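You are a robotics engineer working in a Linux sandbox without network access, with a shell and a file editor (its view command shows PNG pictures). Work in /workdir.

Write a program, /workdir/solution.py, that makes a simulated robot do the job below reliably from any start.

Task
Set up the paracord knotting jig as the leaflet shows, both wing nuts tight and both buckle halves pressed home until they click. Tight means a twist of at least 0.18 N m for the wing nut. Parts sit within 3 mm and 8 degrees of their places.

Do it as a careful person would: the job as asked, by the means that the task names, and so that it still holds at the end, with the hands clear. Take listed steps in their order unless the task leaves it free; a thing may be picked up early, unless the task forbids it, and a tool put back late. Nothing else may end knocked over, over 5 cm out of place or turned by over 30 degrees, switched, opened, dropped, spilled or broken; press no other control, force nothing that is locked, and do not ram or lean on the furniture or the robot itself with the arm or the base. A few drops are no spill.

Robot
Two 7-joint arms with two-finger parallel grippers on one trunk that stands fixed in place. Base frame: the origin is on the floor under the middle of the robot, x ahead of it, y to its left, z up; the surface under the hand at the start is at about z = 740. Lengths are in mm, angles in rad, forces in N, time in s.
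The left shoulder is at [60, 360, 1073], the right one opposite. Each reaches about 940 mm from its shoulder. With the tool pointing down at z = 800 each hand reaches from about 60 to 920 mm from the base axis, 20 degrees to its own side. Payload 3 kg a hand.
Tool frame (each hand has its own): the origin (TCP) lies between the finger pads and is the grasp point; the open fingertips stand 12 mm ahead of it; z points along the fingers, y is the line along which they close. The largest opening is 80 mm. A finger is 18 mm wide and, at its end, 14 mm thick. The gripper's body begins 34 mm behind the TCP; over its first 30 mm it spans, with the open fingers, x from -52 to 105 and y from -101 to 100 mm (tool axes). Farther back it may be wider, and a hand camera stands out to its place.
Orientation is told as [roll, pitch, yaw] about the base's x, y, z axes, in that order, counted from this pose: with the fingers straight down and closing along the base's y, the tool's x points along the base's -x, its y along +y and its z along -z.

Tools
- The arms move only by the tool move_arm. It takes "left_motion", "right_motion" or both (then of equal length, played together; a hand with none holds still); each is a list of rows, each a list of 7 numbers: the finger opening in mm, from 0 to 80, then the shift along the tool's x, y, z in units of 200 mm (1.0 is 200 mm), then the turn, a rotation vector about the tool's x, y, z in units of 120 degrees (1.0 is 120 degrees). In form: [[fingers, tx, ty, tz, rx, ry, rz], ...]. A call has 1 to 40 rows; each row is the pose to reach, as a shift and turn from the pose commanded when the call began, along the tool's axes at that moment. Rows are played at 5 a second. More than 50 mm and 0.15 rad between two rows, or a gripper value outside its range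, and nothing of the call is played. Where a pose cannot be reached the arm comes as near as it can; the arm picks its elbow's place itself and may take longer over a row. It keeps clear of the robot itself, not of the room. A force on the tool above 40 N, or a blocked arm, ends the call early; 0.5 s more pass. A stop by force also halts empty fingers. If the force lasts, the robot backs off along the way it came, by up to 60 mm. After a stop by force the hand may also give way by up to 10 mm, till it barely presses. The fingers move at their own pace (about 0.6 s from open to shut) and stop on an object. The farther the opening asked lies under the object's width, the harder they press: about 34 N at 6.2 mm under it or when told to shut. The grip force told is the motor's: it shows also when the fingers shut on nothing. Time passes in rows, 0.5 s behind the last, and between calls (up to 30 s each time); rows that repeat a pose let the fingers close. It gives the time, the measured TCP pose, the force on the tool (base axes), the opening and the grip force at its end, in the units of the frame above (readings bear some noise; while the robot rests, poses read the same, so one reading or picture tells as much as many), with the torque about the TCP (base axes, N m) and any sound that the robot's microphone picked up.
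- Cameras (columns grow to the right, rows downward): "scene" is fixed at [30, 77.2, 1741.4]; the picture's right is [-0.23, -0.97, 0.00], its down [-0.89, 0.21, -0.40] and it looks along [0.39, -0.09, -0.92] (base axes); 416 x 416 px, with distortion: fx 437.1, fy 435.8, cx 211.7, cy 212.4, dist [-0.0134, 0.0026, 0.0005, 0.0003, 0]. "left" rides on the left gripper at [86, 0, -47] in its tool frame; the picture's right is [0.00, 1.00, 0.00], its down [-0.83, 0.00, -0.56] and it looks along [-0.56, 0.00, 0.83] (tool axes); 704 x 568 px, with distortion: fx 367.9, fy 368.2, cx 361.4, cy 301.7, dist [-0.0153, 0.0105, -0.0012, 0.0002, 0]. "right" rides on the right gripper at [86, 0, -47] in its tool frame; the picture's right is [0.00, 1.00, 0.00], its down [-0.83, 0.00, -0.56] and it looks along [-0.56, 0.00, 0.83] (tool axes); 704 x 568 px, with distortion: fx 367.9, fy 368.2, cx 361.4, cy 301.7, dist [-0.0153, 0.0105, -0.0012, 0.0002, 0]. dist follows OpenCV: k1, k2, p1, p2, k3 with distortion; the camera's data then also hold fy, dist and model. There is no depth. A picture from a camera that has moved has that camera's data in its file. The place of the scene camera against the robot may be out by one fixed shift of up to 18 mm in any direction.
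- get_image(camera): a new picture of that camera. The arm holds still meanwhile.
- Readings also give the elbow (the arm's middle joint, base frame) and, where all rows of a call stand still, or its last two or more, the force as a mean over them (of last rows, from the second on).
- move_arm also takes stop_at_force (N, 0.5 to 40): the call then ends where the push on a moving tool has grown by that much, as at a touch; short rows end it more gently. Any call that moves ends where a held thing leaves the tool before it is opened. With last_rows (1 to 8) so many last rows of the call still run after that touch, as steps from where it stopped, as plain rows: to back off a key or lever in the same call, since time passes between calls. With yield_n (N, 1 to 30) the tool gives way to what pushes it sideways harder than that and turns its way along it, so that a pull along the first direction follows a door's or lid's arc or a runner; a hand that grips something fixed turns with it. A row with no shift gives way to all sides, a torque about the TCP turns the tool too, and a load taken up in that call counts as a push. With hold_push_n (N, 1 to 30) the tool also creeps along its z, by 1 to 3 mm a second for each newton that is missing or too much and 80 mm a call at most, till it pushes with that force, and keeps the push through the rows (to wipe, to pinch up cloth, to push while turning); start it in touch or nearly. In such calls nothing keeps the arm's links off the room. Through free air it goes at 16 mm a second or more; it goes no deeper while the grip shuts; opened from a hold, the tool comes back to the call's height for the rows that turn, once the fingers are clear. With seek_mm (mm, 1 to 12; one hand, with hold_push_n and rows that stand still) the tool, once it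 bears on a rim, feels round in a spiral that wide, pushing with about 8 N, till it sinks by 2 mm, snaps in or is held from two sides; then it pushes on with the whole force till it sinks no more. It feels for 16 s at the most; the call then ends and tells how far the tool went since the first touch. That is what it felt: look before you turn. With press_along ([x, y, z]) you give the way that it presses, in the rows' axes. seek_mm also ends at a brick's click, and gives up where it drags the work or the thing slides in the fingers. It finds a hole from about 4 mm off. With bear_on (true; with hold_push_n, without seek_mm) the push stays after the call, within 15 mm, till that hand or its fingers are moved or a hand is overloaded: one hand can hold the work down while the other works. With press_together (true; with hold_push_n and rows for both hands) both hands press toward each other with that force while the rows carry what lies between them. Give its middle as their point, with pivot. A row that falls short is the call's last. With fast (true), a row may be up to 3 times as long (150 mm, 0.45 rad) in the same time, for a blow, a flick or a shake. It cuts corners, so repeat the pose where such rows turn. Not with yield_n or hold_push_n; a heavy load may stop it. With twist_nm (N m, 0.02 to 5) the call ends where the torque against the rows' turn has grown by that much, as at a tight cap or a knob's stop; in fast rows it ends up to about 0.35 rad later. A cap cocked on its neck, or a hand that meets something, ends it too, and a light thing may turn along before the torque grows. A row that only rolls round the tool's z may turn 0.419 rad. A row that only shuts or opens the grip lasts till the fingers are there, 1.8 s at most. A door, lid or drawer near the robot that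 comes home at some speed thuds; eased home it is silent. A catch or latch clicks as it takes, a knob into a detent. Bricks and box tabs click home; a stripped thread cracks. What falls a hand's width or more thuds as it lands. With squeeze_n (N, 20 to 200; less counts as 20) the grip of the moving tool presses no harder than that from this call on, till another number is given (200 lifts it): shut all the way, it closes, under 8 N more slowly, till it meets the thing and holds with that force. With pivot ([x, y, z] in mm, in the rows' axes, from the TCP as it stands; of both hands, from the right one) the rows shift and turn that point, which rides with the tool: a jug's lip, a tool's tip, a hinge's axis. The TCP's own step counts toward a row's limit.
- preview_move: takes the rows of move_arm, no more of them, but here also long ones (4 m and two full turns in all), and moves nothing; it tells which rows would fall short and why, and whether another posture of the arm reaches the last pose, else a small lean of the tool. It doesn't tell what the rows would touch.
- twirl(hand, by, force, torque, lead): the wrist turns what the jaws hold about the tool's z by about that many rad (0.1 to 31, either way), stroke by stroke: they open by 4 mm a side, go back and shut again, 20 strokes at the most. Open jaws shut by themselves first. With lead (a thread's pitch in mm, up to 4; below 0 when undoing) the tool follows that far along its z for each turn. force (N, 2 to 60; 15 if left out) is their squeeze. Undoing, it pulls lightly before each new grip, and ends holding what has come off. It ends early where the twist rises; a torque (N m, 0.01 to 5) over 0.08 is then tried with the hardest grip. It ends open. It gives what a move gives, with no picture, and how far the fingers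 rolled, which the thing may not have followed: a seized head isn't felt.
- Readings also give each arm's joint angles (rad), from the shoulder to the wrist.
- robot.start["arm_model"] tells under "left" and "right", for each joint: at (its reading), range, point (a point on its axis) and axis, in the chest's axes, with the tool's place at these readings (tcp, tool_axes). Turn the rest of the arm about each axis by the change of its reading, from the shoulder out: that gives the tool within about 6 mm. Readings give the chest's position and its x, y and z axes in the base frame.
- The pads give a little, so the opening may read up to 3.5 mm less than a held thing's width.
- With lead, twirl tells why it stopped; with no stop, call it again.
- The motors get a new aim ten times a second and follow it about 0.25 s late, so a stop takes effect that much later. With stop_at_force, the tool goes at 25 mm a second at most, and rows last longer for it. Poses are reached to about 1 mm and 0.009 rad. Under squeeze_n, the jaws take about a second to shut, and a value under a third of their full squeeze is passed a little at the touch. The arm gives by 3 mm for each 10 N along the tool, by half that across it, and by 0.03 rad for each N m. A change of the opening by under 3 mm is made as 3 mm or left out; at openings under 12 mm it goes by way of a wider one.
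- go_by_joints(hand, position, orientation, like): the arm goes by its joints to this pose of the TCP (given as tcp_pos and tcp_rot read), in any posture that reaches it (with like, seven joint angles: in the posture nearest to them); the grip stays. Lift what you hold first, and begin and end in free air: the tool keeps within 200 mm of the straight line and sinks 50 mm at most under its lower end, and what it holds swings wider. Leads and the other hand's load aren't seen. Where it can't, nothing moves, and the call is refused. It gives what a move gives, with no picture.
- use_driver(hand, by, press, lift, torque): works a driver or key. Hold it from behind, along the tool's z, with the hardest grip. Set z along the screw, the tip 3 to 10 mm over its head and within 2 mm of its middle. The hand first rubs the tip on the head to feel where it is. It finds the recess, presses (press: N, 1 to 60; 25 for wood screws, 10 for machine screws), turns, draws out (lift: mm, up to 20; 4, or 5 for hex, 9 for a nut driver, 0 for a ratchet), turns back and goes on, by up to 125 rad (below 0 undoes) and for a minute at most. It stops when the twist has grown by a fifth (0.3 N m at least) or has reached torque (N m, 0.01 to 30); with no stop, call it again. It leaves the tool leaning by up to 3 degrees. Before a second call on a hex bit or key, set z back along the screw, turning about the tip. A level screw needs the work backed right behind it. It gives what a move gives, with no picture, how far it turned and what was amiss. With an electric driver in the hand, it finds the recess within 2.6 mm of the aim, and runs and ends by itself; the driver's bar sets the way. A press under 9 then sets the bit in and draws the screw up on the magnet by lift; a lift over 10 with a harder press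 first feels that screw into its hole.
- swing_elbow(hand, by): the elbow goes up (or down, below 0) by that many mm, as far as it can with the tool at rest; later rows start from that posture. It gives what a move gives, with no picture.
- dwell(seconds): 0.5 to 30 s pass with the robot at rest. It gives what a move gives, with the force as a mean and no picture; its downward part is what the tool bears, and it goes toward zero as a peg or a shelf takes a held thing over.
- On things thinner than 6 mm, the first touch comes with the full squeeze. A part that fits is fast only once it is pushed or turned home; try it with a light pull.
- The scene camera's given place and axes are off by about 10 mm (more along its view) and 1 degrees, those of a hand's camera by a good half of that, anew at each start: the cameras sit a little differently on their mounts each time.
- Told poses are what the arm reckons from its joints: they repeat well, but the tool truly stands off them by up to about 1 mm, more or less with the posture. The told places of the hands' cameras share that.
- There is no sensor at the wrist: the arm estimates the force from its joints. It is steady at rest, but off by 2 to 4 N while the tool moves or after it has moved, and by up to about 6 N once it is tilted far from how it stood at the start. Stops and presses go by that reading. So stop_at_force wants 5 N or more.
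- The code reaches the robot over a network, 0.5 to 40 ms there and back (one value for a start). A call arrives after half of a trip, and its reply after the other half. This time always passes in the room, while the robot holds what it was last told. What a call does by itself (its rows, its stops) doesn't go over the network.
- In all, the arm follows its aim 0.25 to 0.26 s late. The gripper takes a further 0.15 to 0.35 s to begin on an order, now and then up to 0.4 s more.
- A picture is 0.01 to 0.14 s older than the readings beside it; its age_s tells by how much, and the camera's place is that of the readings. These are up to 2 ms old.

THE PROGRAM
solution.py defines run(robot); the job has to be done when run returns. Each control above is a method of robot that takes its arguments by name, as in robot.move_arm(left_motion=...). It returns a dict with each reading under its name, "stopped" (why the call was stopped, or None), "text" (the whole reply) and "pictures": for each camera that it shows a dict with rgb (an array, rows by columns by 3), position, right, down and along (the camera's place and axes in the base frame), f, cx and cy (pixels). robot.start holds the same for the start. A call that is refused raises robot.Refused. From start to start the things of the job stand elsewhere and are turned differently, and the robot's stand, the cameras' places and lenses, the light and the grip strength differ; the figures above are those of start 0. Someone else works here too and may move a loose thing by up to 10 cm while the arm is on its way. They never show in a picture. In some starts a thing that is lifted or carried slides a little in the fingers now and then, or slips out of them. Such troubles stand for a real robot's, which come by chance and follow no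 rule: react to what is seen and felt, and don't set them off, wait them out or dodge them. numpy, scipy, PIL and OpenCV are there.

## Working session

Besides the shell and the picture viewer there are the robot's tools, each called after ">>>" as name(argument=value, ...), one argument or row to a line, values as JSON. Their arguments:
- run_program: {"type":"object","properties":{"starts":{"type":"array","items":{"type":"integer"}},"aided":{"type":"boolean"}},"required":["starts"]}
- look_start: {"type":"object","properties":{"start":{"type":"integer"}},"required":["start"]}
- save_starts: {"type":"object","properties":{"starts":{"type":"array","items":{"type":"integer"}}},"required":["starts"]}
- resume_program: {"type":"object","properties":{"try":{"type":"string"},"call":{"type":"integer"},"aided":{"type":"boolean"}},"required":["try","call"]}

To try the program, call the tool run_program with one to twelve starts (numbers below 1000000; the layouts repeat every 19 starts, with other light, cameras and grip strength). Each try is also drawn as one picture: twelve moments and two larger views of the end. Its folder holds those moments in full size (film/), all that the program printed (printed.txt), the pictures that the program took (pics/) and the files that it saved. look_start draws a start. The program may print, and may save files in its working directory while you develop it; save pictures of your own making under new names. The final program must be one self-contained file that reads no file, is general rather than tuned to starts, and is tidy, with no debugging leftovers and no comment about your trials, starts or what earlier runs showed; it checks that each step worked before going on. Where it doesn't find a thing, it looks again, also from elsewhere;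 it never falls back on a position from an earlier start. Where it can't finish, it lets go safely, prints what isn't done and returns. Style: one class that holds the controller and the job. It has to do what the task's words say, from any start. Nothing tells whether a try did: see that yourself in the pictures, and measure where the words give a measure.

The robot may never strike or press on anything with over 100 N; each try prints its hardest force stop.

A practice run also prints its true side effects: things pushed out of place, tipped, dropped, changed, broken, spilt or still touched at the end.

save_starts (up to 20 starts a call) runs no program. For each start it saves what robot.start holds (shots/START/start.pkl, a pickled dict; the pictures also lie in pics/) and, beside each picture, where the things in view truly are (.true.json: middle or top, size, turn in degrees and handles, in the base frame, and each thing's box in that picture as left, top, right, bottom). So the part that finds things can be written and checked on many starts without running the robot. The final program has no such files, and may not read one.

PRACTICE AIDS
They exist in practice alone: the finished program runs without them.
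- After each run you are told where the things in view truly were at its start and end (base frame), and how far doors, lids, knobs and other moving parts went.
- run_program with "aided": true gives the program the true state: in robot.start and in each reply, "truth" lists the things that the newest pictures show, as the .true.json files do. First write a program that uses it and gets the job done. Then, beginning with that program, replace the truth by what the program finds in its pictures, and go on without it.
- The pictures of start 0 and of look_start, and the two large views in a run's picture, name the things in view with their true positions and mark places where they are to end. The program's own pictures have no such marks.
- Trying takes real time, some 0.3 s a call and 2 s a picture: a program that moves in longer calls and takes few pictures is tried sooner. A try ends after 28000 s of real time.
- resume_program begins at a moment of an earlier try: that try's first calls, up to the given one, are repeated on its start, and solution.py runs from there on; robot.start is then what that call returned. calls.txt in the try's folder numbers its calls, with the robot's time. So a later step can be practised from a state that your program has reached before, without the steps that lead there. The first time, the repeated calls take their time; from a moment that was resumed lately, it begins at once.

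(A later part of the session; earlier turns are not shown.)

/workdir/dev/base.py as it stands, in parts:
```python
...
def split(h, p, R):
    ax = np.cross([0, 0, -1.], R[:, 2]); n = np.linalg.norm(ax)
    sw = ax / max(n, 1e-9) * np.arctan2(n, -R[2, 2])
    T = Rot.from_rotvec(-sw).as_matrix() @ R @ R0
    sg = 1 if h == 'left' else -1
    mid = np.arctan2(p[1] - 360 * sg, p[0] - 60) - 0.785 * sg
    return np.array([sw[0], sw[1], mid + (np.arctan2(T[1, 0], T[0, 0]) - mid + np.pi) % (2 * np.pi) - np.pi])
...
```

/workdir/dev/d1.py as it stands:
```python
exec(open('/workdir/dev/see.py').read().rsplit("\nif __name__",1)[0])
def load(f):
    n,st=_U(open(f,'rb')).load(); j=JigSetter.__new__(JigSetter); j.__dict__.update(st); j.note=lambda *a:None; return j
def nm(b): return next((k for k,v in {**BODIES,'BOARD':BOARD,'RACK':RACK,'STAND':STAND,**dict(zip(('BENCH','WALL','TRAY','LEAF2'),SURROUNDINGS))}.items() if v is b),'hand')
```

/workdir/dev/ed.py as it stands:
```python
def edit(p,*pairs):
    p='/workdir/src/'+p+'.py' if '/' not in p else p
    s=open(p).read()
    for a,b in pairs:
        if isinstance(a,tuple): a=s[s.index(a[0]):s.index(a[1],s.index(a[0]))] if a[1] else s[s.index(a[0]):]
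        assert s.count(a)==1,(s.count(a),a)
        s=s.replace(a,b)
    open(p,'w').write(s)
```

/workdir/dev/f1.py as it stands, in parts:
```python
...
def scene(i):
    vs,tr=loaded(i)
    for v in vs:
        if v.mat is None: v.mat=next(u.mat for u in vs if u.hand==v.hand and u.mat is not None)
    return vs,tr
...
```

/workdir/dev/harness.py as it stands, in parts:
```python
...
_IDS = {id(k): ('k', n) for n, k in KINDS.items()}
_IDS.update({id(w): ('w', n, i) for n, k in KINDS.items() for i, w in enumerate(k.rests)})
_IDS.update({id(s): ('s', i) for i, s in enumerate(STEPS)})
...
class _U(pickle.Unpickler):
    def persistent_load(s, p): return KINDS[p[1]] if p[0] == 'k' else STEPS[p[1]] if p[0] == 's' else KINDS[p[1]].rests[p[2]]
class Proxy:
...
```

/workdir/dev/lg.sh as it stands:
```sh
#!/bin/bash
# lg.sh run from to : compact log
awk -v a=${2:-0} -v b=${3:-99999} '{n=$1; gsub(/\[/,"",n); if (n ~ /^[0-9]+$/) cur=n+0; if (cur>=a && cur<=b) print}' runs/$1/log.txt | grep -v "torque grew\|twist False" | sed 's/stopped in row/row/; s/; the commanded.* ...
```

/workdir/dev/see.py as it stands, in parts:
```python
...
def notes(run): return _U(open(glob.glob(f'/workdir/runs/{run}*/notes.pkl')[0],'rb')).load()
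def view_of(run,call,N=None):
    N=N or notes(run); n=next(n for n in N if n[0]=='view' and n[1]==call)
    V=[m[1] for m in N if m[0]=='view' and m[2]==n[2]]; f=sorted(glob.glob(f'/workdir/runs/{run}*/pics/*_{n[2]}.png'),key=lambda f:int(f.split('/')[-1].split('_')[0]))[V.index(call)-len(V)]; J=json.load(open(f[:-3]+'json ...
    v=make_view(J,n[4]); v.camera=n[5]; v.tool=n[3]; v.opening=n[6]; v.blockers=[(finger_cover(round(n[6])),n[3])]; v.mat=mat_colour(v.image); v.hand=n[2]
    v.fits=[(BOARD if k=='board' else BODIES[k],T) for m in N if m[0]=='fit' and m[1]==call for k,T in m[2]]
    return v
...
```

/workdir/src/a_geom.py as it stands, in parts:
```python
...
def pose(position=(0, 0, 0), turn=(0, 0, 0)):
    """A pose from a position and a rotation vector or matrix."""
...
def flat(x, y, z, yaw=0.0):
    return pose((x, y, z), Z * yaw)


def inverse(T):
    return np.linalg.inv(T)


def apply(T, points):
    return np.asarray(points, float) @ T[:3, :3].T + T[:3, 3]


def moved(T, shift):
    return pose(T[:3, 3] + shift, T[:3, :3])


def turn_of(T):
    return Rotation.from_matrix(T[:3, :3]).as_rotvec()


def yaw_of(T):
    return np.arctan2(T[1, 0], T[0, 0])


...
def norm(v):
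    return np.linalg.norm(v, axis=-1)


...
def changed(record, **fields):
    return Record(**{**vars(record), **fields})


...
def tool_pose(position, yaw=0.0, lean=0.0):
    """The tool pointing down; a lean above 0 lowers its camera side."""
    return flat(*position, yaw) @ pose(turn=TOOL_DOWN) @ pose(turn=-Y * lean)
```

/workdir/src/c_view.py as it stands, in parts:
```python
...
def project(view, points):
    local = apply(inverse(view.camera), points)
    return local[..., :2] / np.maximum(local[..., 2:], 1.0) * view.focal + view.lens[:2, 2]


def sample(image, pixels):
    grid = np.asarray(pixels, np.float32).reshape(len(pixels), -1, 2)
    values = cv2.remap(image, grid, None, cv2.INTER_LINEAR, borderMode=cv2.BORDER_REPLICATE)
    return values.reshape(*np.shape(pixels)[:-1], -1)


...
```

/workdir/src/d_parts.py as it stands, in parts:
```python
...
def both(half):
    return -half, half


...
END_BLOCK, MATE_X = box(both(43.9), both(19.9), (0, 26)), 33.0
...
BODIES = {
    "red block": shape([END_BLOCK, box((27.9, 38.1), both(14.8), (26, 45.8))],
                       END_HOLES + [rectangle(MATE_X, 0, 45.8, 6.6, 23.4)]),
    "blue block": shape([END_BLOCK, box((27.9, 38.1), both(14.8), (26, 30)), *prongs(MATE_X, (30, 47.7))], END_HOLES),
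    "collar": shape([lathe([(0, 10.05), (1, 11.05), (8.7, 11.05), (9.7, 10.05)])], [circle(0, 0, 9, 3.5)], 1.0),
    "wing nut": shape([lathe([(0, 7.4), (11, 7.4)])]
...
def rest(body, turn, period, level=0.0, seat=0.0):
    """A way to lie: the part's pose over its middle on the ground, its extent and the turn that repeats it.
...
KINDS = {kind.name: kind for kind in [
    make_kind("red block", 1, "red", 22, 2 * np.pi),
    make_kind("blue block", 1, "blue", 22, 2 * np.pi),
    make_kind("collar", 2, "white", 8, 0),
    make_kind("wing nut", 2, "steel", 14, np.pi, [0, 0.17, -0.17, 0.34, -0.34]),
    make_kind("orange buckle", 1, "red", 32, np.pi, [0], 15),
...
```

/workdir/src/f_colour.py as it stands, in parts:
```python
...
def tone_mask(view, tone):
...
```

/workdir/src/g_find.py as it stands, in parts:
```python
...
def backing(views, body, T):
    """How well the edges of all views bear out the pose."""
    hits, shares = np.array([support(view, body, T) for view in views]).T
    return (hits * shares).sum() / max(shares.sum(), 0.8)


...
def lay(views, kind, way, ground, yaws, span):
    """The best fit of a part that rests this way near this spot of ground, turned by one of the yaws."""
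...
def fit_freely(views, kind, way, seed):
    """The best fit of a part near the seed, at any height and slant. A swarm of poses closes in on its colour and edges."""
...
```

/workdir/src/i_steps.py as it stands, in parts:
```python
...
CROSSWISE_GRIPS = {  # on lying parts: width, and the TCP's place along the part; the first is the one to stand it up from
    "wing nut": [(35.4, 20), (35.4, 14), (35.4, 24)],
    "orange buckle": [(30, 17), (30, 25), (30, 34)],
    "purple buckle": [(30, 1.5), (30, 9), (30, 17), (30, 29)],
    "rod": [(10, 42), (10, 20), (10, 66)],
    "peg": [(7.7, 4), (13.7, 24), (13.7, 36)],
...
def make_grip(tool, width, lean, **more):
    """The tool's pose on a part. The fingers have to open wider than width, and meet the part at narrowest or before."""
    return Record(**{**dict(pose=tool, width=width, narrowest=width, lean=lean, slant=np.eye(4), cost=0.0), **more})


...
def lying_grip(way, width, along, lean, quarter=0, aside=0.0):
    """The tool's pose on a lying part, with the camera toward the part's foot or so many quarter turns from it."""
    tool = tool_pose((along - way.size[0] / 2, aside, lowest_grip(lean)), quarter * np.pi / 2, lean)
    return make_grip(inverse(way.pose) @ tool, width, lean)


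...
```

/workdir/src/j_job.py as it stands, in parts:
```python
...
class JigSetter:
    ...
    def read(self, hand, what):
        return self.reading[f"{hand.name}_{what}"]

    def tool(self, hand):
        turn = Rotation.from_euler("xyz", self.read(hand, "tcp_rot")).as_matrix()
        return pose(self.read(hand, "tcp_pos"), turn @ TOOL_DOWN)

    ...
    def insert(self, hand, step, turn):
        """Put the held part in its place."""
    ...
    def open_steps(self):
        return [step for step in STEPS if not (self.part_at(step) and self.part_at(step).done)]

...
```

View /workdir/dev/v/a.png

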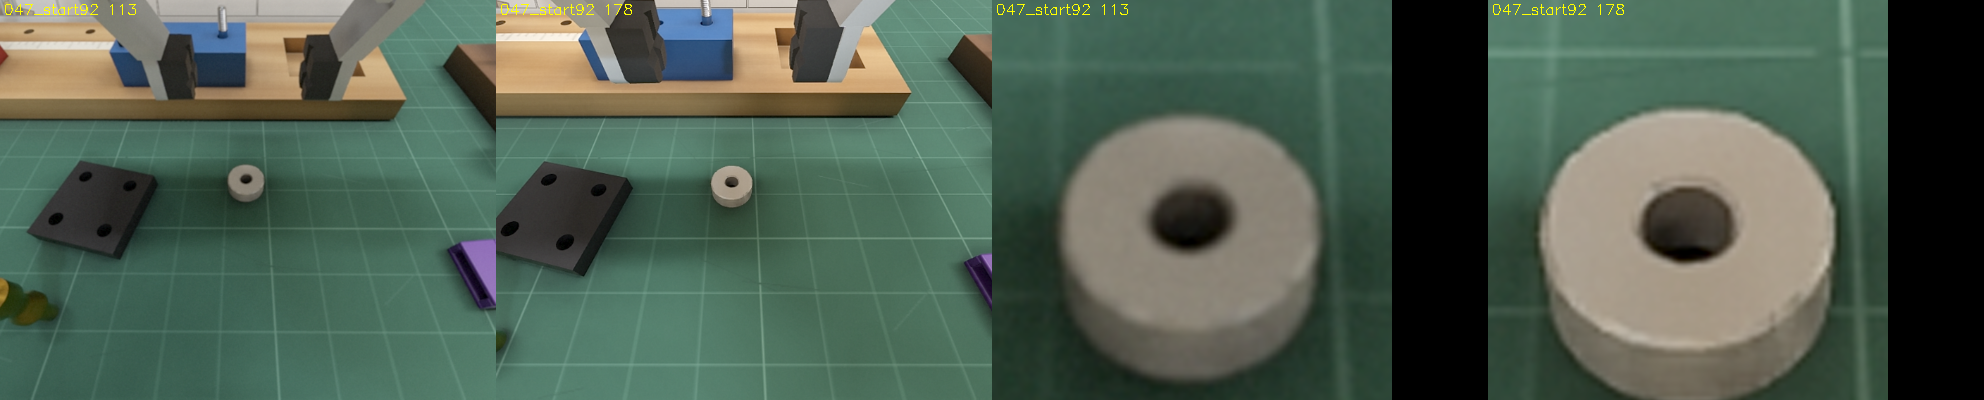

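```bash
cd /workdir && export OMP_NUM_THREADS=1 OPENBLAS_NUM_THREADS=1; for r in runs/03[2-7]* runs/041* runs/047*; do awk -v r=$r '/ plan /{p=$0} / confirm /{ if ($4<0.45) print r, $0, "|", substr(p,13,40)}' $r/log.txt; done | grep -v 047_start92 | sed 's/  */ /g' | cut -c6-130
```

```text
032_start0 305 610.4 confirm 0.43 [-0.6 -0.64] True | plan wing nut [390. 85. 740.] right cos
033_start10 150 274.6 confirm 0.42 [-0.28 -1.11] True | plan wing nut [ 496. -183. 748.] right 
033_start10 276 571.5 confirm 0.43 [-0.46 -0.25] True | plan wing nut [417. -6. 741.] right cos
033_start16 298 598.0 confirm 0.41 [-1.65 -0.52] True | plan wing nut [559. -86. 740.] right cos
033_start6 168 324.0 confirm 0.4 [1.4 1.44] True | plan wing nut [615. -52. 747.] right cos
033_start6 218 438.6 confirm 0.41 [-1.27 0.72] True | plan wing nut [ 546. -124. 747.] right 
033_start6 232 464.5 confirm 0.41 [ 1.38 -0.18] True | plan wing nut [526. 67. 747.] right cos
033_start6 248 498.9 confirm 0.44 [-1.05 1.25] True | plan wing nut [539. 195. 740.] left cost
033_start6 342 721.4 confirm 0.43 [2.6 2.12] True | plan wing nut [ 539. -165. 740.] right 
033_start6 378 808.1 confirm 0.42 [2.1 1.83] True | plan wing nut [ 533. -164. 747.] left c
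033_start6 393 837.4 confirm 0.44 [ 0.12 -1.34] True | plan wing nut [520. 75. 740.] right cos
033_start8 205 395.9 confirm 0.38 [-0.67 -4.03] True | plan wing nut [379. -25. 740.] left cost
035_start30 310 655.5 confirm 0.26 [ 2.84 -0.12] True | plan wing nut [ 419. -159. 747.] left c
035_start30 331 700.7 confirm 0.04 [1.6 3.47] True | plan wing nut [ 409. -159. 740.] right 
035_start31 286 578.9 confirm 0.44 [-1.83 -1.72] True | plan wing nut [434. 66. 747.] left cost
035_start31 704 1459.5 confirm 0.38 [4.02 2.22] True | plan rod [621. -25. 765.] right cost 4.2
035_start31 735 1536.8 confirm 0.32 [4.79 2.06] True | plan rod [619. -65. 765.] left cost 5.33
035_start31 789 1674.7 confirm 0.37 [4.9 3.43] True | plan rod [620. -7. 765.] right cost 9.3
035_start31 818 1747.2 confirm 0.38 [4.35 5.81] True | plan rod [621. -11. 765.] right cost 14.
035_start31 849 1823.6 confirm 0.09 [ 4.19 -3.26] True | plan rod [620. -82. 765.] left cost 8.30
035_start33 298 593.7 confirm 0.39 [-0.59 0.05] True | plan wing nut [417. 186. 740.] left cost
036_start20 98 192.2 confirm 0.36 [0.12 0.5 ] True | plan red block [501. 282. 784.] left cos
036_start22 1336 2770.1 confirm 0.04 [-3.09 5.18] True | plan peg [374. 328. 747.] left cost 5.95
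036_start33 51 96.6 confirm 0.08 [-1.18 5.24] True | plan red block [373. 202. 740.] left cos
036_start36 407 871.4 confirm 0.29 [-4.33 0.52] False | plan wing nut [ 389. -140. 748.] left c
036_start36 424 911.5 confirm 0.28 [3.26 1.02] True | plan wing nut [ 380. -145. 741.] left c
036_start36 427 929.4 confirm 0.34 [0.61 0.82] True | plan wing nut [ 392. -141. 748.] left c
036_start36 1080 2243.3 confirm 0.38 [-0.2 0.39] True | plan rod [532. 322. 766.] left cost 1.68
036_start36 1123 2326.1 confirm 0.39 [-0.92 -0.32] True | plan rod [477. 329. 746.] left cost 1.21
037_start51 294 595.6 confirm 0.44 [0.54 4.09] False | plan wing nut [390. -55. 747.] left cost
041_start69 285 586.9 confirm 0.44 [-0.45 1.26] True | plan wing nut [438. 94. 740.] right cos
041_start70 478 1030.6 confirm 0.03 [ 4.89 -4.84] True | plan wing nut [355. 97. 740.] left cost
041_start70 481 1066.7 confirm 0.44 [-2.12 -0.19] True | plan wing nut [409. 164. 743.] left cost
041_start70 494 1088.7 confirm 0.34 [2.44 2.48] True | plan wing nut [395. -3. 740.] left cost
041_start75 49 99.4 confirm 0.05 [-0.62 2.69] True | plan red block [377. 197. 740.] right co
041_start75 136 255.3 confirm 0.32 [-2.91 -2.03] True | plan wing nut [619. 318. 747.] left cost
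041_start75 378 803.1 confirm 0.44 [ 0.37 -0.42] True | plan wing nut [ 367. -134. 747.] left c
047_start77 211 331.2 confirm 0.41 [-0.81 1.31] True | plan wing nut [340. -48. 748.] left cost
047_start77 327 590.4 confirm 0.39 [ 2. -0.92] False | plan wing nut [482. 535. 747.] left cost
047_start77 346 626.9 confirm 0.44 [0.49 5.83] False | plan wing nut [360. -29. 747.] left cost
047_start77 350 629.9 confirm 0.4 [ 1.03 -1.08] True | plan wing nut [361. -23. 747.] left cost
047_start82 158 233.3 confirm 0.44 [ 0.76 -0.72] True | plan wing nut [526. 68. 748.] left cost
047_start85 465 821.6 confirm 0.44 [-1.37 1.02] False | plan wing nut [ 347. -101. 748.] left c
047_start85 485 860.5 confirm 0.37 [-1.15 -0.03] True | plan wing nut [ 339. -126. 740.] left c
047_start91 192 305.7 confirm 0.18 [ 3.78 -4.04] True | plan blue block [338. -10. 741.] left co
047_start91 274 434.1 confirm 0.43 [ 0.72 -0.43] True | plan wing nut [414. -15. 748.] right cos
047_start91 409 729.0 confirm 0.38 [-0.01 0.64] False | plan wing nut [359. 31. 748.] right cos
```

```bash
cd /workdir && export OMP_NUM_THREADS=1 OPENBLAS_NUM_THREADS=1; cat > dev/t33.py <<'E'
"""colour of parts in confirm views"""
exec(open('/workdir/dev/d1.py').read())
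import collections
S=collections.defaultdict(list)
for run in sys.argv[1:]:
    run=run.split('/')[-1]; N=notes(run); V=[n[1] for n in N if n[0]=='view']
    for f in glob.glob(f'/workdir/runs/{run}/ck*.pkl'):
        c=int(f.split('ck')[-1][:-4])
        try: j=load(f)
        except Exception as e: continue
        if j.failures or not j.open_steps(): continue
        nxt=[v for v in V if v>c][:1]
        if not nxt: continue
        v=view_of(run,nxt[0],N)
        if v.mat is None: v.mat=j.hands[v.hand=='right'].mat
        k=j.open_steps()[0].kind
        P=[p for p in j.loose if p.kind is k and norm(apply(p.pose,p.way.core).mean(0)[:2]-v.tool[:2,3])<35]
        if not P: continue
        p=P[0]; ground=p.pose@inverse(p.way.pose)
        fit=lay([v],k,p.way,ground,[0],5); px=project(v,apply(fit.pose,p.way.core)); m=sample(tone_mask(v,k.tone),px).mean(); L=sample(v.fields['log'],px)
        S[k.name].append((round(fit.score,2),round(backing([v],p.way.body,fit.pose),2),round(float(m),2),np.median(L,0).round(2),run,nxt[0]))
for k,L in S.items():
    print(k,len(L),'log range',np.min([l[3] for l in L],0),np.max([l[3] for l in L],0))
    for l in sorted([l for l in L if l[1]>0.3],key=lambda l:l[2])[:3]: print('   ',*l)
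E
python dev/t33.py runs/047* runs/041* 2>&1 | sed 's/np.float64//g'
```

```text
wing nut 19 log range [0.43 0.55 0.14] [1.07 0.67 0.3 ]
    0.64 0.64 0.78 [0.58 0.55 0.17] 047_start78 336
    0.44 0.44 0.78 [0.78 0.59 0.19] 047_start82 158
    0.43 0.43 0.78 [0.82 0.6  0.15] 047_start91 274
peg 43 log range [-1.78  0.15 -1.48] [ 0.06  1.22 -0.99]
    0.56 0.56 0.45 [-1.52  1.22 -1.09] 041_start69 614
    0.62 0.62 0.52 [-1.1   0.15 -1.32] 041_start71 640
    0.58 0.58 0.53 [-1.53  0.24 -1.3 ] 047_start82 803
fid 11 log range [-2.57  0.38 -0.75] [-1.87  0.6  -0.11]
    0.59 0.59 0.42 [-2.57  0.39 -0.11] 047_start78 865
    0.71 0.71 0.44 [-2.19  0.52 -0.64] 047_start76 1100
    0.75 0.75 0.44 [-1.9   0.38 -0.73] 047_start77 892
ball 11 log range [-0.36  0.71 -2.  ] [ 0.43  0.92 -1.56]
    0.84 0.84 1.0 [-0.33  0.82 -1.75] 047_start76 866
    0.87 0.87 1.0 [-0.05  0.74 -1.92] 047_start77 667
    0.64 0.64 1.0 [ 0.43  0.72 -1.68] 047_start78 631
rod block 11 log range [-1.23  0.78 -0.21] [0.14 1.02 0.05]
    0.65 0.65 0.73 [0.14 0.78 0.05] 047_start76 825
    0.69 0.69 0.88 [-0.83  0.94 -0.12] 047_start78 608
    0.76 0.76 0.9 [-0.23  0.93 -0.  ] 041_start71 441
collar 23 log range [0.55 0.52 0.07] [1.45 0.67 0.29]
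    0.24 0.8 0.0 [0.55 0.65 0.07] 047_start92 113
    0.56 0.87 0.17 [0.65 0.63 0.1 ] 047_start85 262
    0.85 0.88 0.33 [0.55 0.58 0.09] 041_start69 106
spacer 11 log range [-2.56  0.48  0.16] [-1.45  0.63  0.24]
    0.8 0.8 0.75 [-2.56  0.57  0.19] 047_start76 985
    0.62 0.62 0.76 [-1.88  0.58  0.23] 047_start78 748
    0.85 0.85 0.82 [-2.19  0.59  0.24] 041_start69 573
rod 44 log range [0.03 0.54 0.04] [0.78 0.71 0.18]
    0.73 0.73 0.5 [0.09 0.65 0.07] 047_start76 936
    0.7 0.7 0.5 [0.11 0.58 0.1 ] 047_start76 889
    0.62 0.62 0.5 [0.28 0.6  0.1 ] 047_start77 736
orange buckle 11 log range [-0.09  1.57 -0.94] [ 0.4   1.91 -0.4 ]
    0.67 0.67 1.0 [ 0.12  1.7  -0.51] 047_start76 504
    0.7 0.7 1.0 [-0.02  1.57 -0.72] 047_start77 522
    0.68 0.68 1.0 [-0.04  1.91 -0.49] 047_start78 453
blue block 12 log range [-0.54 -0.06  0.35] [0.4  0.34 0.89]
    0.54 0.54 0.5 [-0.2   0.34  0.44] 047_start77 87
    0.65 0.65 0.5 [-0.54  0.18  0.59] 047_start78 84
    0.62 0.62 0.5 [-0.22  0.24  0.52] 047_start82 89
purple buckle 9 log range [-0.38  1.    1.08] [0.58 1.11 1.29]
    0.71 0.71 1.0 [0.32 1.04 1.2 ] 047_start77 582
    0.6 0.6 1.0 [0.5  1.05 1.16] 047_start82 550
    0.56 0.56 1.0 [0.17 1.1  1.2 ] 047_start85 637
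red block 1 log range [-1.71  0.72  0.06] [-1.71  0.72  0.06]
    0.68 0.86 0.25 [-1.71  0.72  0.06] 041_start69 51
```

```bash
cd /workdir && python - <<'E'
import sys; sys.path.insert(0,'dev')
from ed import edit
edit('f_colour',('''"white": [(0.7, 9), (0.36, 0.76), (0.05, 0.42)]''','''"white": [(0.4, 9), (0.36, 0.78), (0.02, 0.42)]'''),
 ('''"steel": [(-0.3, 9), (0.36, 0.76), (0.05, 0.42)]''','''"steel": [(-0.3, 9), (0.36, 0.78), (0.02, 0.42)]'''))
edit('j_job',('''        if fit.score > 0.3:
            same =''','''        if fit.score > 0.3 or backing([view], fit.way.body, fit.pose) > 0.6:  # the hand's shadow may dull its colour
            same ='''))
E
grep -n "40 N\|above\|blocked" runs/047_start91/log.txt | cut -c1-200; dev/lg.sh 047_start91 60 330 170 | head -60;  dev/lg.sh 047_start85 930 1130 150; dev/lg.sh 047_start87 290 560 150 | head -50
```

```text
29:   [212 move_arm] the left tool went since the first touch: [-3.0, 2.2, -0.6] / stops so far: 1, the hardest at 40 N / stopped in row 3 (left hand): the force on the tool passed its limit at 40 N (
 60 62.1 stock [496. 88.] 2 red76 blu67 rod71 spa80 bal65 col66 col65 ora63 pur53 peg65 peg63 peg63 peg60 fid68 rod60 rod54 rod54 rod53 win63 win56 MISSING []
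 60 62.1 == 0 red block
 60 62.1 plan red block [312. 168. 741.] left cost 2.86 lean 0.00 yaw -2.02
 [74 move_arm] row 13 (left hand): the held thing left the tool
Trouble: the left hand did not get there: row 13 (left hand): the held thing left the tool
 115 154.3 place red block 0.2 [0.26 -0.76 20. ]
 115 154.3 stock [496. 88.] 2 blu63 rod70 spa72 bal67 col84 col59 ora62 pur56 peg66 peg61 peg60 peg59 fid75 rod71 rod71 rod61 rod58 win64 win57 red64 MISSING []
 115 154.3 == 0 red block
 115 154.3 plan red block [524. -49. 784.] right cost 2.62 lean 0.00 yaw 1.32
 [123 move_arm] row 3 (right hand): the held thing left the tool
Trouble: the right hand did not get there: row 3 (right hand): the held thing left the tool
 164 237.8 place red block 0.18 [2.44 2.8 12. ]
 164 237.8 stock [496. 89.] 2 blu64 rod72 spa82 bal70 col72 col70 ora62 pur52 peg64 peg63 peg62 peg57 fid65 rod66 rod64 rod55 rod54 win57 win57 red60 MISSING []
 164 237.8 == 0 red block
 164 237.8 plan red block [523. -54. 786.] right cost 8.36 lean -0.18 yaw 1.33
 177 282.3 load 0.75 [-0.36 -0.06 0.18] [0.2 -0.6 -0.1] 0.4
 180 288.3 mouth False 38.87
 181 291.9 lower -0.33 [-0.81 -0.07 0.18]
 185 295.0 shows 0.8 0.9 [0.9 -0.2 -0.6] [-0. -0.2 -0.1]
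 185 295.0 == 1 blue block
 185 295.0 plan blue block [338. -10. 741.] left cost 1.51 lean 0.00 yaw -1.46
 192 305.7 confirm 0.18 [3.78 -4.04] True
 192 305.7 plan blue block [346. 20. 740.] left cost 1.52 lean 0.00 yaw -1.37
 206 325.5 load 0.83 [-0.32 0.01 -0.59] [-0.1 0.4 0.3] -0.0
 209 331.3 mouth False 39.2
 210 332.8 lower 29.6 [0.02 -0.29 -29.6 ]
 211 335.1 feel 23.0 [-0.18 0.2 -23. ]
 [212 move_arm] the left went: [-3.0, 2.2, -0.6] / stops so far: 1, the hardest at 40 N / row 3 (left hand): the force on the tool passed its limit at 40 N (the readings 
 212 346.4 feel -1.2 [2.35 -2.3 1.19]
 216 349.9 board 0.85 [1.98 2.76 0. ] [0. 0. 0.5]
 216 349.9 shows 0.8 0.91 [-0.2 0.5 -0.4] [-0.2 -0.3 0.1]
 216 349.9 == 2 collar
 216 349.9 plan collar [339. 90. 741.] right cost 3.15 lean 0.00 yaw 0.52
 233 373.9 load 0.54 [-0.57 -0.04 0.78] [-0. 0.1 0. ] 0.9
 237 380.5 mouth False 13.45
 238 382.2 lower -0.25 [-0.01 -0.02 0.25]
 242 385.7 shows 0.91 1.0 [0.1 -0.3 0.2] [0.1 0. 0. ]
 242 385.7 == 3 collar
 242 385.7 plan collar [573. 508. 741.] left cost 3.37 lean 0.00 yaw -2.09
 258 410.1 load 0.7 [-0.61 -0.03 0.72] [-0. 0.1 -0. ] 0.9
 260 414.5 mouth True 16.52
 262 417.3 mouth False 13.02
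 263 419.2 lower -0.28 [0.34 0.82 0.28]
 267 422.3 shows 0.93 1.0 [-0.8 -0.4 -0.2] [0.1 0. -0. ]
 267 422.3 == 4 wing nut
 267 422.3 plan wing nut [414. -15. 748.] right cost 4.75 lean 0.50 yaw -0.30
 274 434.1 confirm 0.43 [0.72 -0.43] True
 287 453.6 plan wing nut [363. 0. 741.] right cost 2.68 lean 0.00 yaw 2.62
 291 458.1 confirm 0.5 [-1.26 0.07] True
 300 468.6 load 0.48 [1.49 0.2 -1.27] [0. -0.1 0.4] -1.9
 304 476.1 mouth True 5.97
 304 476.1 lower 5.97 [0.72 0.09 -5.97]
 [932 move_arm] heard: thud / row 9 (right hand): the held thing left the tool
Trouble: the right hand did not get there: row 9 (right hand): the held thing left the tool
 973 1670.2 place peg 0.07 [-1.64 1.71 4. ]
 973 1670.2 place peg 0.06 [-3.45 -0.81 0. ]
 973 1670.2 place peg 0.06 [2.49 -1.08 0. ]
 973 1670.2 stock [507. 25.] 2 fid70 peg53 peg51 peg48 MISSING []
 973 1670.2 == 16 peg
 973 1670.2 plan peg [312. 329. 740.] left cost 5.69 lean -0.35 yaw -0.00
 991 1723.4 load 0.49 [-0.71 -0.06 0.57] [0.1 -0.2 0. ] 0.9
 995 1730.9 mouth False 8.99
 996 1732.4 lower 0.39 [-0.21 -0.41 -0.49]
1000 1735.6 shows 0.61 0.91 [0.2 0.1 0.1] [0.2 0. 0. ]
1000 1735.6 == 17 peg
1000 1735.6 plan peg [427. 118. 747.] right cost 1.97 lean 0.00 yaw -0.19
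1021 1777.6 plan peg [348. 53. 747.] left cost 6.78 lean 0.00 yaw -1.05
1037 1804.9 load 0.44 [-6.8 -0.04 3.8 ] [0. 17.5 0. ] 7.8
Trouble: the right hand did not get there: row 5 (right hand): FORCE
1094 1879.7 place peg 0.07 [-3.35 -0.74 0. ]
1094 1879.7 place peg 0.06 [2.47 -0.78 0. ]
1094 1879.7 stock [508. 25.] 2 fid75 peg53 peg45 MISSING []
1094 1879.7 == 17 peg
1094 1879.7 plan peg [358. 20. 747.] left cost 8.23 lean 0.00 yaw -1.59
1110 1932.0 load 0.43 [-0.04 0.04 0.25] [-0. -0.1 -0. ] 0.1
1124 1953.1 load 0.6 [0.3 -0.16 0.06] [0. 0.1 0. ] -0.2
1126 1957.8 mouth False 9.13
1127 1959.2 lower -0.27 [-0.18 0.41 0.24]
 [292 move_arm] row 1 (right hand): the held thing left the tool
 292 525.7 width 25.9 34.5 [425.4 52.3 757.9]
Trouble: the right hand missed the wing nut
 333 578.7 place wing nut 0.25 [-3.93 1.67 0. ]
 333 578.7 stock [560. -25.] 2 rod64 spa66 bal59 ora73 pur57 peg63 peg62 peg61 peg60 fid76 rod66 rod64 rod60 rod55 win59 MISSING []
 333 578.7 == 5 wing nut
 333 578.7 plan wing nut [440. 45. 748.] right cost 5.82 lean -0.78 yaw 2.54
 337 614.5 confirm 0.69 [-0.18 -0.03] False
 [343 preview_move] right hand would fall short: row 24 (row 24: joint 7 at its end (1 is at the shoulder); short by 0.0 mm and 0.07 rad; another post
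 351 644.6 plan wing nut [430. 65. 740.] right cost 2.37 lean 0.00 yaw 1.05
 364 661.9 load 0.57 [1.17 0.03 -1.3 ] [0. 0.2 0.3] -1.7
 368 669.3 mouth True 6.24
 368 669.3 lower 6.24 [-0.13 -0.27 -6.24]
 446 868.9 twist True 0.55
 447 870.0 strokes 11
 450 872.1 == 6 orange buckle
 450 872.1 plan orange buckle [301. -418. 745.] right cost 2.89 lean -0.35 yaw 0.75
 467 899.9 plan orange buckle [427. 95. 745.] right cost 5.17 lean 0.30 yaw 2.62
 480 914.9 load 0.69 [0.47 -0.1 -0.76] [-0. -0.3 0.1] -0.8
 496 942.3 load 0.54 [0.89 0.17 3.87] [0. 0.7 -0.4] -1.1
 500 950.0 mouth False 10.08
 501 951.8 lower -0.12 [-0.88 0.15 0.13]
 [502 move_arm] heard: snap
 502 953.5 press 18 True -1.42 [-1.1, 1.8, 19.6]
 503 955.2 unload -1.42 [2.1, -2.1, 3.5]
 507 958.2 == 7 purple buckle
 507 958.2 plan purple buckle [581. -451. 745.] right cost 2.76 lean 0.00 yaw 2.51
 518 977.6 touch 3.36
Trouble: the fingers met something on the way to the purple buckle
 559 1022.9 place purple buckle 0.06 [-2.43 2.46 2. ]
 559 1022.9 stock [561. -26.] 2 rod70 spa70 bal61 pur58 peg64 peg61 peg60 peg58 fid77 rod67 rod66 rod61 rod60 MISSING []
 559 1022.9 == 7 purple buckle
 559 1022.9 plan purple buckle [581. -451. 745.] right cost 1.55 lean 0.00 yaw -0.63
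```

```bash
cd /workdir && for r in runs/03[2-7]* runs/041* runs/047*; do awk -v r=$r '/ plan /{p=$4" "$5} /^Trouble.*(left the tool|does not sit)/{ sub(/ *\[.*/,"",p); s=s" | "p} END{print substr(r,6), s, (done?"":"")}' $r/log.txt; done | cut -c1-150; sed -n 1,40p src/b_shape.py; cat dev/x7.py
```

```text
032_start0  | purple buckle 
032_start2  | rod block 
032_start4  
032_start5  
032_start6  
032_start7  
033_start10  
033_start15  | rod 
033_start16  | fid 
033_start6  | blue block | wing nut | wing nut 
033_start8  
033_start9  | collar | collar 
034_start16  
035_start19  | rod block 
035_start20  
035_start22  
035_start30  
035_start31  | rod 
035_start32  
035_start33  | peg | fid 
035_start36  
035_start37  
036_start20  
036_start22  
036_start33  | red block | blue block 
036_start36  
037_start39  | red block | wing nut | rod block | rod block 
037_start41  
037_start51  
037_start55  | wing nut | wing nut | peg 
037_start56  
041_start69  
041_start70  | wing nut 
041_start71  
041_start75  
047_start76  
047_start77  | wing nut 
047_start78  
047_start82  | orange buckle | orange buckle | rod 
047_start85  | red block | rod block | peg 
047_start87  
047_start91  | red block | red block 
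047_start92  
# ---------------------------------------------------------------- shapes: convex pieces and surface marks

def box(xs, ys, zs):
    return np.array([(x, y, z) for x in xs for y in ys for z in zs], float)


def circle(x, y, z, radius, count=24):
    a = np.arange(count) * 2 * np.pi / count
    return np.column_stack([x + radius * np.cos(a), y + radius * np.sin(a), np.full(count, z)])


def rectangle(x, y, z, length, width):
    return np.array([(x + i * length / 2, y + j * width / 2, z) for i, j in ((1, 1), (-1, 1), (-1, -1), (1, -1))])


def lathe(profile, x=0.0, y=0.0):
    """A convex body of revolution from (height, radius) pairs."""
    return np.vstack([circle(x, y, z, radius) for z, radius in profile])


def shape(pieces, marks=(), step=1.5):
    """Points along all edges, with the normals of the two faces that meet there.

    Marks are closed outlines on faces, anticlockwise as seen from outside."""
    edges, planes = [], []
    for piece in pieces:
        hull = ConvexHull(piece)
        planes.append(np.unique(hull.equations.round(4), axis=0))
        normals = hull.equations[:, :3]
        for face, others in enumerate(hull.neighbors):
            for corner, other in enumerate(others):
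                if other > face and normals[face] @ normals[other] < 0.9999:
                    edges.append((*piece[np.delete(hull.simplices[face], corner)], normals[face], normals[other], 0))
    for mark in marks:
        out = unit(np.cross(mark[1] - mark[0], mark[2] - mark[1]))
        edges += [(a, b, out, out, 1) for a, b in zip(mark, np.roll(mark, 1, axis=0))]
    rows = []
    for a, b, first, second, is_mark in edges:
        length = norm(b - a)
        count = max(1, round(length / step))


class Drop(Dev):
    countdown = None
    def take(s, hand, part, T, grip):
        super().take(hand, part, T, grip)
        if not s.failures and not s.dropped and s.countdown is None and part.kind.name in CFG.get('kinds', KINDS): s.countdown = int(s.rng.integers(5, 27))
    def do_step(s, step):
        s.countdown = None; s.dropped = s.failures > 0
        if s.failures >= CFG.get('patience', 2) and not s.retry:
            s.say('SKIP', step.kind.name); s.loose = other_than(s.loose, *[p for p in s.loose if p.kind is step.kind and norm(p.pose[:2,3]-s.scene.board[:2,3])<210][:1])
            s.fitted.append(Record(kind=step.kind, pose=pose((0, 2000, -500)), step=step, done=True)); return
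        s.retry = False
        super().do_step(step)
    def recover(s):
        super().recover(); s.retry = s.failures <= CFG.get('patience', 2)
    def take_stock(s, views):
        s.notes.append(('stock', views[-1].call, [v.call for v in views], s.scene.board, [(p.step, p.pose) for p in s.fitted], s.failures, getattr(s, 'last_drop', None))); super().take_stock(views)
    def inspect(s): pass
    def play(s, hand, poses, **o):
        if hand.held and s.countdown is not None and not o.get('hold_push_n') and not s.other(hand).held:
            if len(poses) > s.countdown:
                k = s.countdown; s.countdown = None; s.dropped = True; part = hand.held
                batch = poses[:k + 3][:40]; w = min(part.width + 10, 80)
                rows = [[max(hand.opening, 0) if i < k else w, *D[:3, 3] / 200, *turn_of(D) / np.radians(120)] for i, D in enumerate(inverse(hand.aim) @ batch)]
                s.reading = s.robot.move_arm(**{f"{hand.name}_motion": np.array(rows).tolist()}, **o); hand.aim = s.tool(hand); hand.opening = w
                s.last_drop = (part.kind.name, hand.aim[:3, 3]); s.say('DROP', part.kind.name, hand.aim[:3, 3].round()); super().play(hand, [hand.aim] * 2)
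                raise RuntimeError('dropped on purpose')
            s.countdown -= len(poses)
        return super().play(hand, poses, **o)


def run(robot):
    job = Drop(robot); job.retry = False; job.rng = np.random.default_rng(int(abs(robot.start['left_tcp_pos'][0]) * 10) + CFG.get('seed', 0))
    import contextlib
    with open('log.txt', 'w') as f, contextlib.redirect_stdout(f):
        try: job.failures = CFG.get('recover', job.failures); job.run()
        except Exception: print('CRASH', traceback.format_exc()[-700:])
    job.save()
    L = open('log.txt').read().splitlines()
    print('\n'.join(L if CFG.get('verbose') else [l[:130] for l in L if l.startswith('CRASH') or 'SKIP' in l or 'leant' in l][:9] + [f'{job.robot.n} calls {job.robot.t} s, drops {sum("DROP" in l for l in L)}']))
```

```bash
cd /workdir && cp -r src /tmp/src_bak3 && python - <<'E'
import sys; sys.path.insert(0,'dev')
from ed import edit
edit('d_parts',
('''    return Record(pose=pose([*-(low + high)[:2] / 2, -low[2] - seat], turn), size=high - low, period=period, seat=seat,
                  upright=not np.any(turn), rolled=bool(abs(pose(turn=turn)[2, 1]) > 0.25),
''','''    return Record(pose=pose([*-(low + high)[:2] / 2, -low[2] - seat], turn), size=high - low, period=period, seat=seat,
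                  upright=not np.any(turn), rolled=False, toppled=False, righted=None,
'''),
(('def make_kind(','KINDS = '),'''def tipped(body, way, yaw, period=2 * np.pi, **marks):
    """The way to lie after a quarter turn out of another, with what was the top toward x."""
    turn = turn_of(pose(turn=Y * np.pi / 2) @ flat(0, 0, 0, yaw) @ way.pose)
    return changed(rest(body, turn, period), righted=way, **marks)


def make_kind(name, count, tone, level, period, rolls=(), seat=0.0, falls=()):
    """A kind of part. It may stand in a rack or on the ground, or lie on its side, rolled by one of these angles.

    After a fall it may also have toppled out of the last of these rests, in one of the given directions."""
    body = BODIES[name]
    standing = rest(body, Z * 0, period, level)
    lying = [tipped(body, standing, roll, rolled=abs(roll) > 0.25) for roll in rolls]
    toppled = [tipped(body, [standing, *lying][-1], yaw, toppled=True) for yaw in falls]
    toppled += [tipped(body, way, 0, period, toppled=True) for way in toppled if name == "rod block"]  # upside down
    return Record(name=name, count=count, tone=tone, body=body, period=period, standing=standing, lying=[*lying, None][0],
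                  rests=[rest(body, Z * 0, period, level, seat)] * (seat > 0) + [standing, *lying], toppled=toppled)


'''),
('"red", 22, 2 * np.pi),','"red", 22, 2 * np.pi, falls=both(np.pi / 2)),'),
('"blue", 22, 2 * np.pi),','"blue", 22, 2 * np.pi, falls=both(np.pi / 2)),'),
('"red", 32, np.pi, [0], 15),','"red", 32, np.pi, [0], 15, falls=[np.pi / 2]),'),
('"purple", 27, np.pi, [0], 15),','"purple", 27, np.pi, [0], 15, falls=[np.pi / 2]),'),
('"dark wood", 30, np.pi / 2),','"dark wood", 30, np.pi / 2, falls=[0]),'),
)
edit('g_find',
('''    return backing(views, way.body, T) * min(1.0, 0.3 + 2 * shown / max(seen, 1))''',
 '''    return backing(views, way.body, T) * min(1.0, 0.3 + 2 * shown / max(seen, 1)) - 0.07 * way.toppled'''),
('''def find_strays(views''','''def likely_rests(kind, scene):
    """The ways that a part of this kind may lie: toppled too, if one has been lost."""
    return kind.rests + kind.toppled * any(lost is kind for lost, _ in scene.last_seen)


def find_strays(views'''),
('''    fits = [fit_freely(views, kind, way, seed) for seed in seeds for way in (kind.standing, kind.lying) if way]
''','''    ways = [way for way in likely_rests(kind, scene) if way.toppled or way is kind.standing or way is kind.lying]
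    fits = [fit_freely(views, kind, way, seed) for seed in seeds for way in ways]
'''),
('''    for way in kind.rests:
        found''','''    for way in likely_rests(kind, scene):
        found'''),
)
edit('i_steps',
('''LEANS = (''','''TOPPLED_GRIPS = {  # width, and how far the TCP is from the end that is to go up and under the top
    "red block": (10.2, 2.3, 17), "blue block": (4.2, 2.3, 17), "rod block": (56, 12, 12),
    "orange buckle": (36.8, 5, 12), "purple buckle": (32.4, 5, 12),
}
LEANS = ('''),
('''    """All grips on a part that rests this way."""
''','''    """All grips on a part that rests this way."""
    if way.toppled:
        return [grip for grip, _ in tipping_grips(kind, way)]
'''),
(('def tipping_grips(way)',None),'''def tipping_grip(kind, way, lean):
    """The tool's pose on a part that is to be tipped up. An end block is taken by its buckle half."""
    if not way.toppled:
        return lying_grip(way, *CROSSWISE_GRIPS[kind.name][0], lean, 2 * (lean >= 0))
    width, back, down = TOPPLED_GRIPS[kind.name]
    aside = MATE_X * way.pose[1, 0] * (kind.period > np.pi)
    tool = tool_pose((way.size[0] / 2 - back, aside, way.size[2] - down), np.pi * (lean >= 0), lean)
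    return make_grip(inverse(way.pose) @ tool, width, lean)


def tipping_grips(kind, way):
    """The grips to tip a part up, each with the tilt that is left when the hand has leant over as far as it can."""
    if way.rolled:  # the fingers have to reach the wing that rests on the ground
        grip = lying_grip(way, 34.5, 17, 0.18, 2)
        return [(changed(grip, pose=grip.pose @ pose(Z * 0.8), cost=3.0), np.pi / 2 - 0.18 - 0.88)]
    tilts = {lean: np.pi / 2 - abs(lean) - (0.88 if lean >= 0 else 0.62) for lean in (0.18, 0.35, 0.5, -0.44, -0.6, -0.78, 0)}
    most = np.arctan2(way.size[2], way.size[0]) - 0.2 if way.toppled else np.inf
    return [(tipping_grip(kind, way, lean), tilt) for lean, tilt in tilts.items() if tilt < most]


def let_go_poses(plan, way):
    """How to hold a part that is let go of, against its pose at rest: level or else as it lay; one that is tipped up at a tilt."""
    part = plan.part
    grounded = lambda T: inverse(way.pose) @ moved(T, -Z * apply(T, part.kind.body.points)[:, 2].min())
    if plan.tilt:
        return [grounded(pose(turn=plan.tilt * way.pose[:3, :3] @ part.way.pose[1, :3]) @ way.pose)]
    ground = part.pose @ inverse(part.way.pose)
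    return [np.eye(4), grounded(pose(turn=-Z * yaw_of(ground)) @ pose(turn=ground[:3, :3]) @ part.way.pose)]

'''))
edit('j_job',
(('''        ways = [part.way] if part.way.upright else''','''        fit = max((lay([view]'''),'''        ways = [way for way in likely_rests(part.kind, self.scene) if way.seat == part.way.seat
                and abs(way.size[0] - part.way.size[0]) < 1 and abs(way.size[2] - part.way.size[2]) < 8]  # those that look alike
'''),
('''            same = part.way.rolled or not fit.way.rolled
''','''            same = fit.way is part.way if fit.way.toppled or part.way.toppled else part.way.rolled or not fit.way.rolled
'''),
('''        elif kind.name == "wing nut":
            options = [(grip.cost + 14''','''        elif kind.name == "wing nut" or way.toppled:
            options = [(grip.cost + 14'''),
('tipping_grips(way)]','tipping_grips(kind, way)]'),
('''        way = kind.standing if plan.tilt or way.upright else kind.lying if way.rolled else way''',
 '''        way = way.righted if plan.tilt else kind.standing if way.upright else kind.lying if way.rolled else way'''),
)
E
cat > dev/t34.py <<'E'
exec(open('/workdir/dev/d1.py').read())
for k in KINDS.values():
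    R=k.rests+k.toppled
    for i,w in enumerate(R):
        al=[n for n,v in enumerate(R) if v.seat==w.seat and abs(v.size[0]-w.size[0])<1 and abs(v.size[2]-w.size[2])<8]
        if len(R)>1: print(k.name,i,w.size.round(1),'up',w.upright,'roll',w.rolled,'top',w.toppled,'alike',al, [round(t,2) for g,t in tipping_grips(k,w)] if w.toppled else '')
E
sed -i "s/for i, w in enumerate(k.rests)})/for i, w in enumerate(k.rests + k.toppled)})/; s/else KINDS\[p\[1\]\].rests\[p\[2\]\]/else (KINDS[p[1]].rests + KINDS[p[1]].toppled)[p[2]]/" dev/harness.py; python dev/t34.py
```

```text
red block 0 [87.8 39.8 45.8] up True roll False top False alike [0] 
red block 1 [45.8 87.8 39.8] up False roll False top True alike [1, 2] [0.51, 0.34, 0.19, 0.51, 0.35, 0.17]
red block 2 [45.8 87.8 39.8] up False roll False top True alike [1, 2] [0.51, 0.34, 0.19, 0.51, 0.35, 0.17]
blue block 0 [87.8 39.8 47.7] up True roll False top False alike [0] 
blue block 1 [47.7 87.8 39.8] up False roll False top True alike [1, 2] [0.34, 0.19, 0.35, 0.17]
blue block 2 [47.7 87.8 39.8] up False roll False top True alike [1, 2] [0.34, 0.19, 0.35, 0.17]
wing nut 0 [14.8 35.4 20. ] up True roll False top False alike [0] 
wing nut 1 [20.  35.4 14.8] up False roll False top False alike [1, 2, 3, 4, 5] 
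wing nut 2 [20.  35.4 14.7] up False roll False top False alike [1, 2, 3, 4, 5] 
wing nut 3 [20.  35.4 14.7] up False roll False top False alike [1, 2, 3, 4, 5] 
wing nut 4 [20.  34.4 14.8] up False roll True top False alike [1, 2, 3, 4, 5] 
wing nut 5 [20.  34.4 14.8] up False roll True top False alike [1, 2, 3, 4, 5] 
orange buckle 0 [10.4 29.6 36.8] up True roll False top False alike [0] 
orange buckle 1 [10.4 29.6 36.8] up True roll False top False alike [1, 3] 
orange buckle 2 [36.8 29.6 10.4] up False roll False top False alike [2] 
orange buckle 3 [10.4 36.8 29.6] up False roll False top True alike [1, 3] [0.51, 0.34, 0.19, 0.51, 0.35, 0.17, 0.69]
purple buckle 0 [10.4 29.6 32.4] up True roll False top False alike [0] 
purple buckle 1 [10.4 29.6 32.4] up True roll False top False alike [1, 3] 
purple buckle 2 [32.4 29.6 10.4] up False roll False top False alike [2] 
purple buckle 3 [10.4 32.4 29.6] up False roll False top True alike [1, 3] [0.51, 0.34, 0.19, 0.51, 0.35, 0.17, 0.69]
rod block 0 [56. 56. 36.] up True roll False top False alike [0, 2] 
rod block 1 [36. 56. 56.] up False roll False top True alike [1] [0.51, 0.34, 0.19, 0.51, 0.35, 0.17, 0.69]
rod block 2 [56. 56. 36.] up False roll False top True alike [0, 2] [0.34, 0.19, 0.35, 0.17]
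rod 0 [10.  10.  95.4] up True roll False top False alike [0] 
rod 1 [10.  10.  95.4] up True roll False top False alike [1] 
rod 2 [95.4 10.  10. ] up False roll False top False alike [2] 
peg 0 [13.7 13.7 40.7] up True roll False top False alike [0] 
peg 1 [13.7 13.7 40.7] up True roll False top False alike [1] 
peg 2 [40.7 13.7 13.7] up False roll False top False alike [2] 
fid 0 [ 5.8  5.8 79.7] up True roll False top False alike [0] 
fid 1 [ 5.8  5.8 79.7] up True roll False top False alike [1] 
fid 2 [79.7  5.8  5.8] up False roll False top False alike [2] 
```

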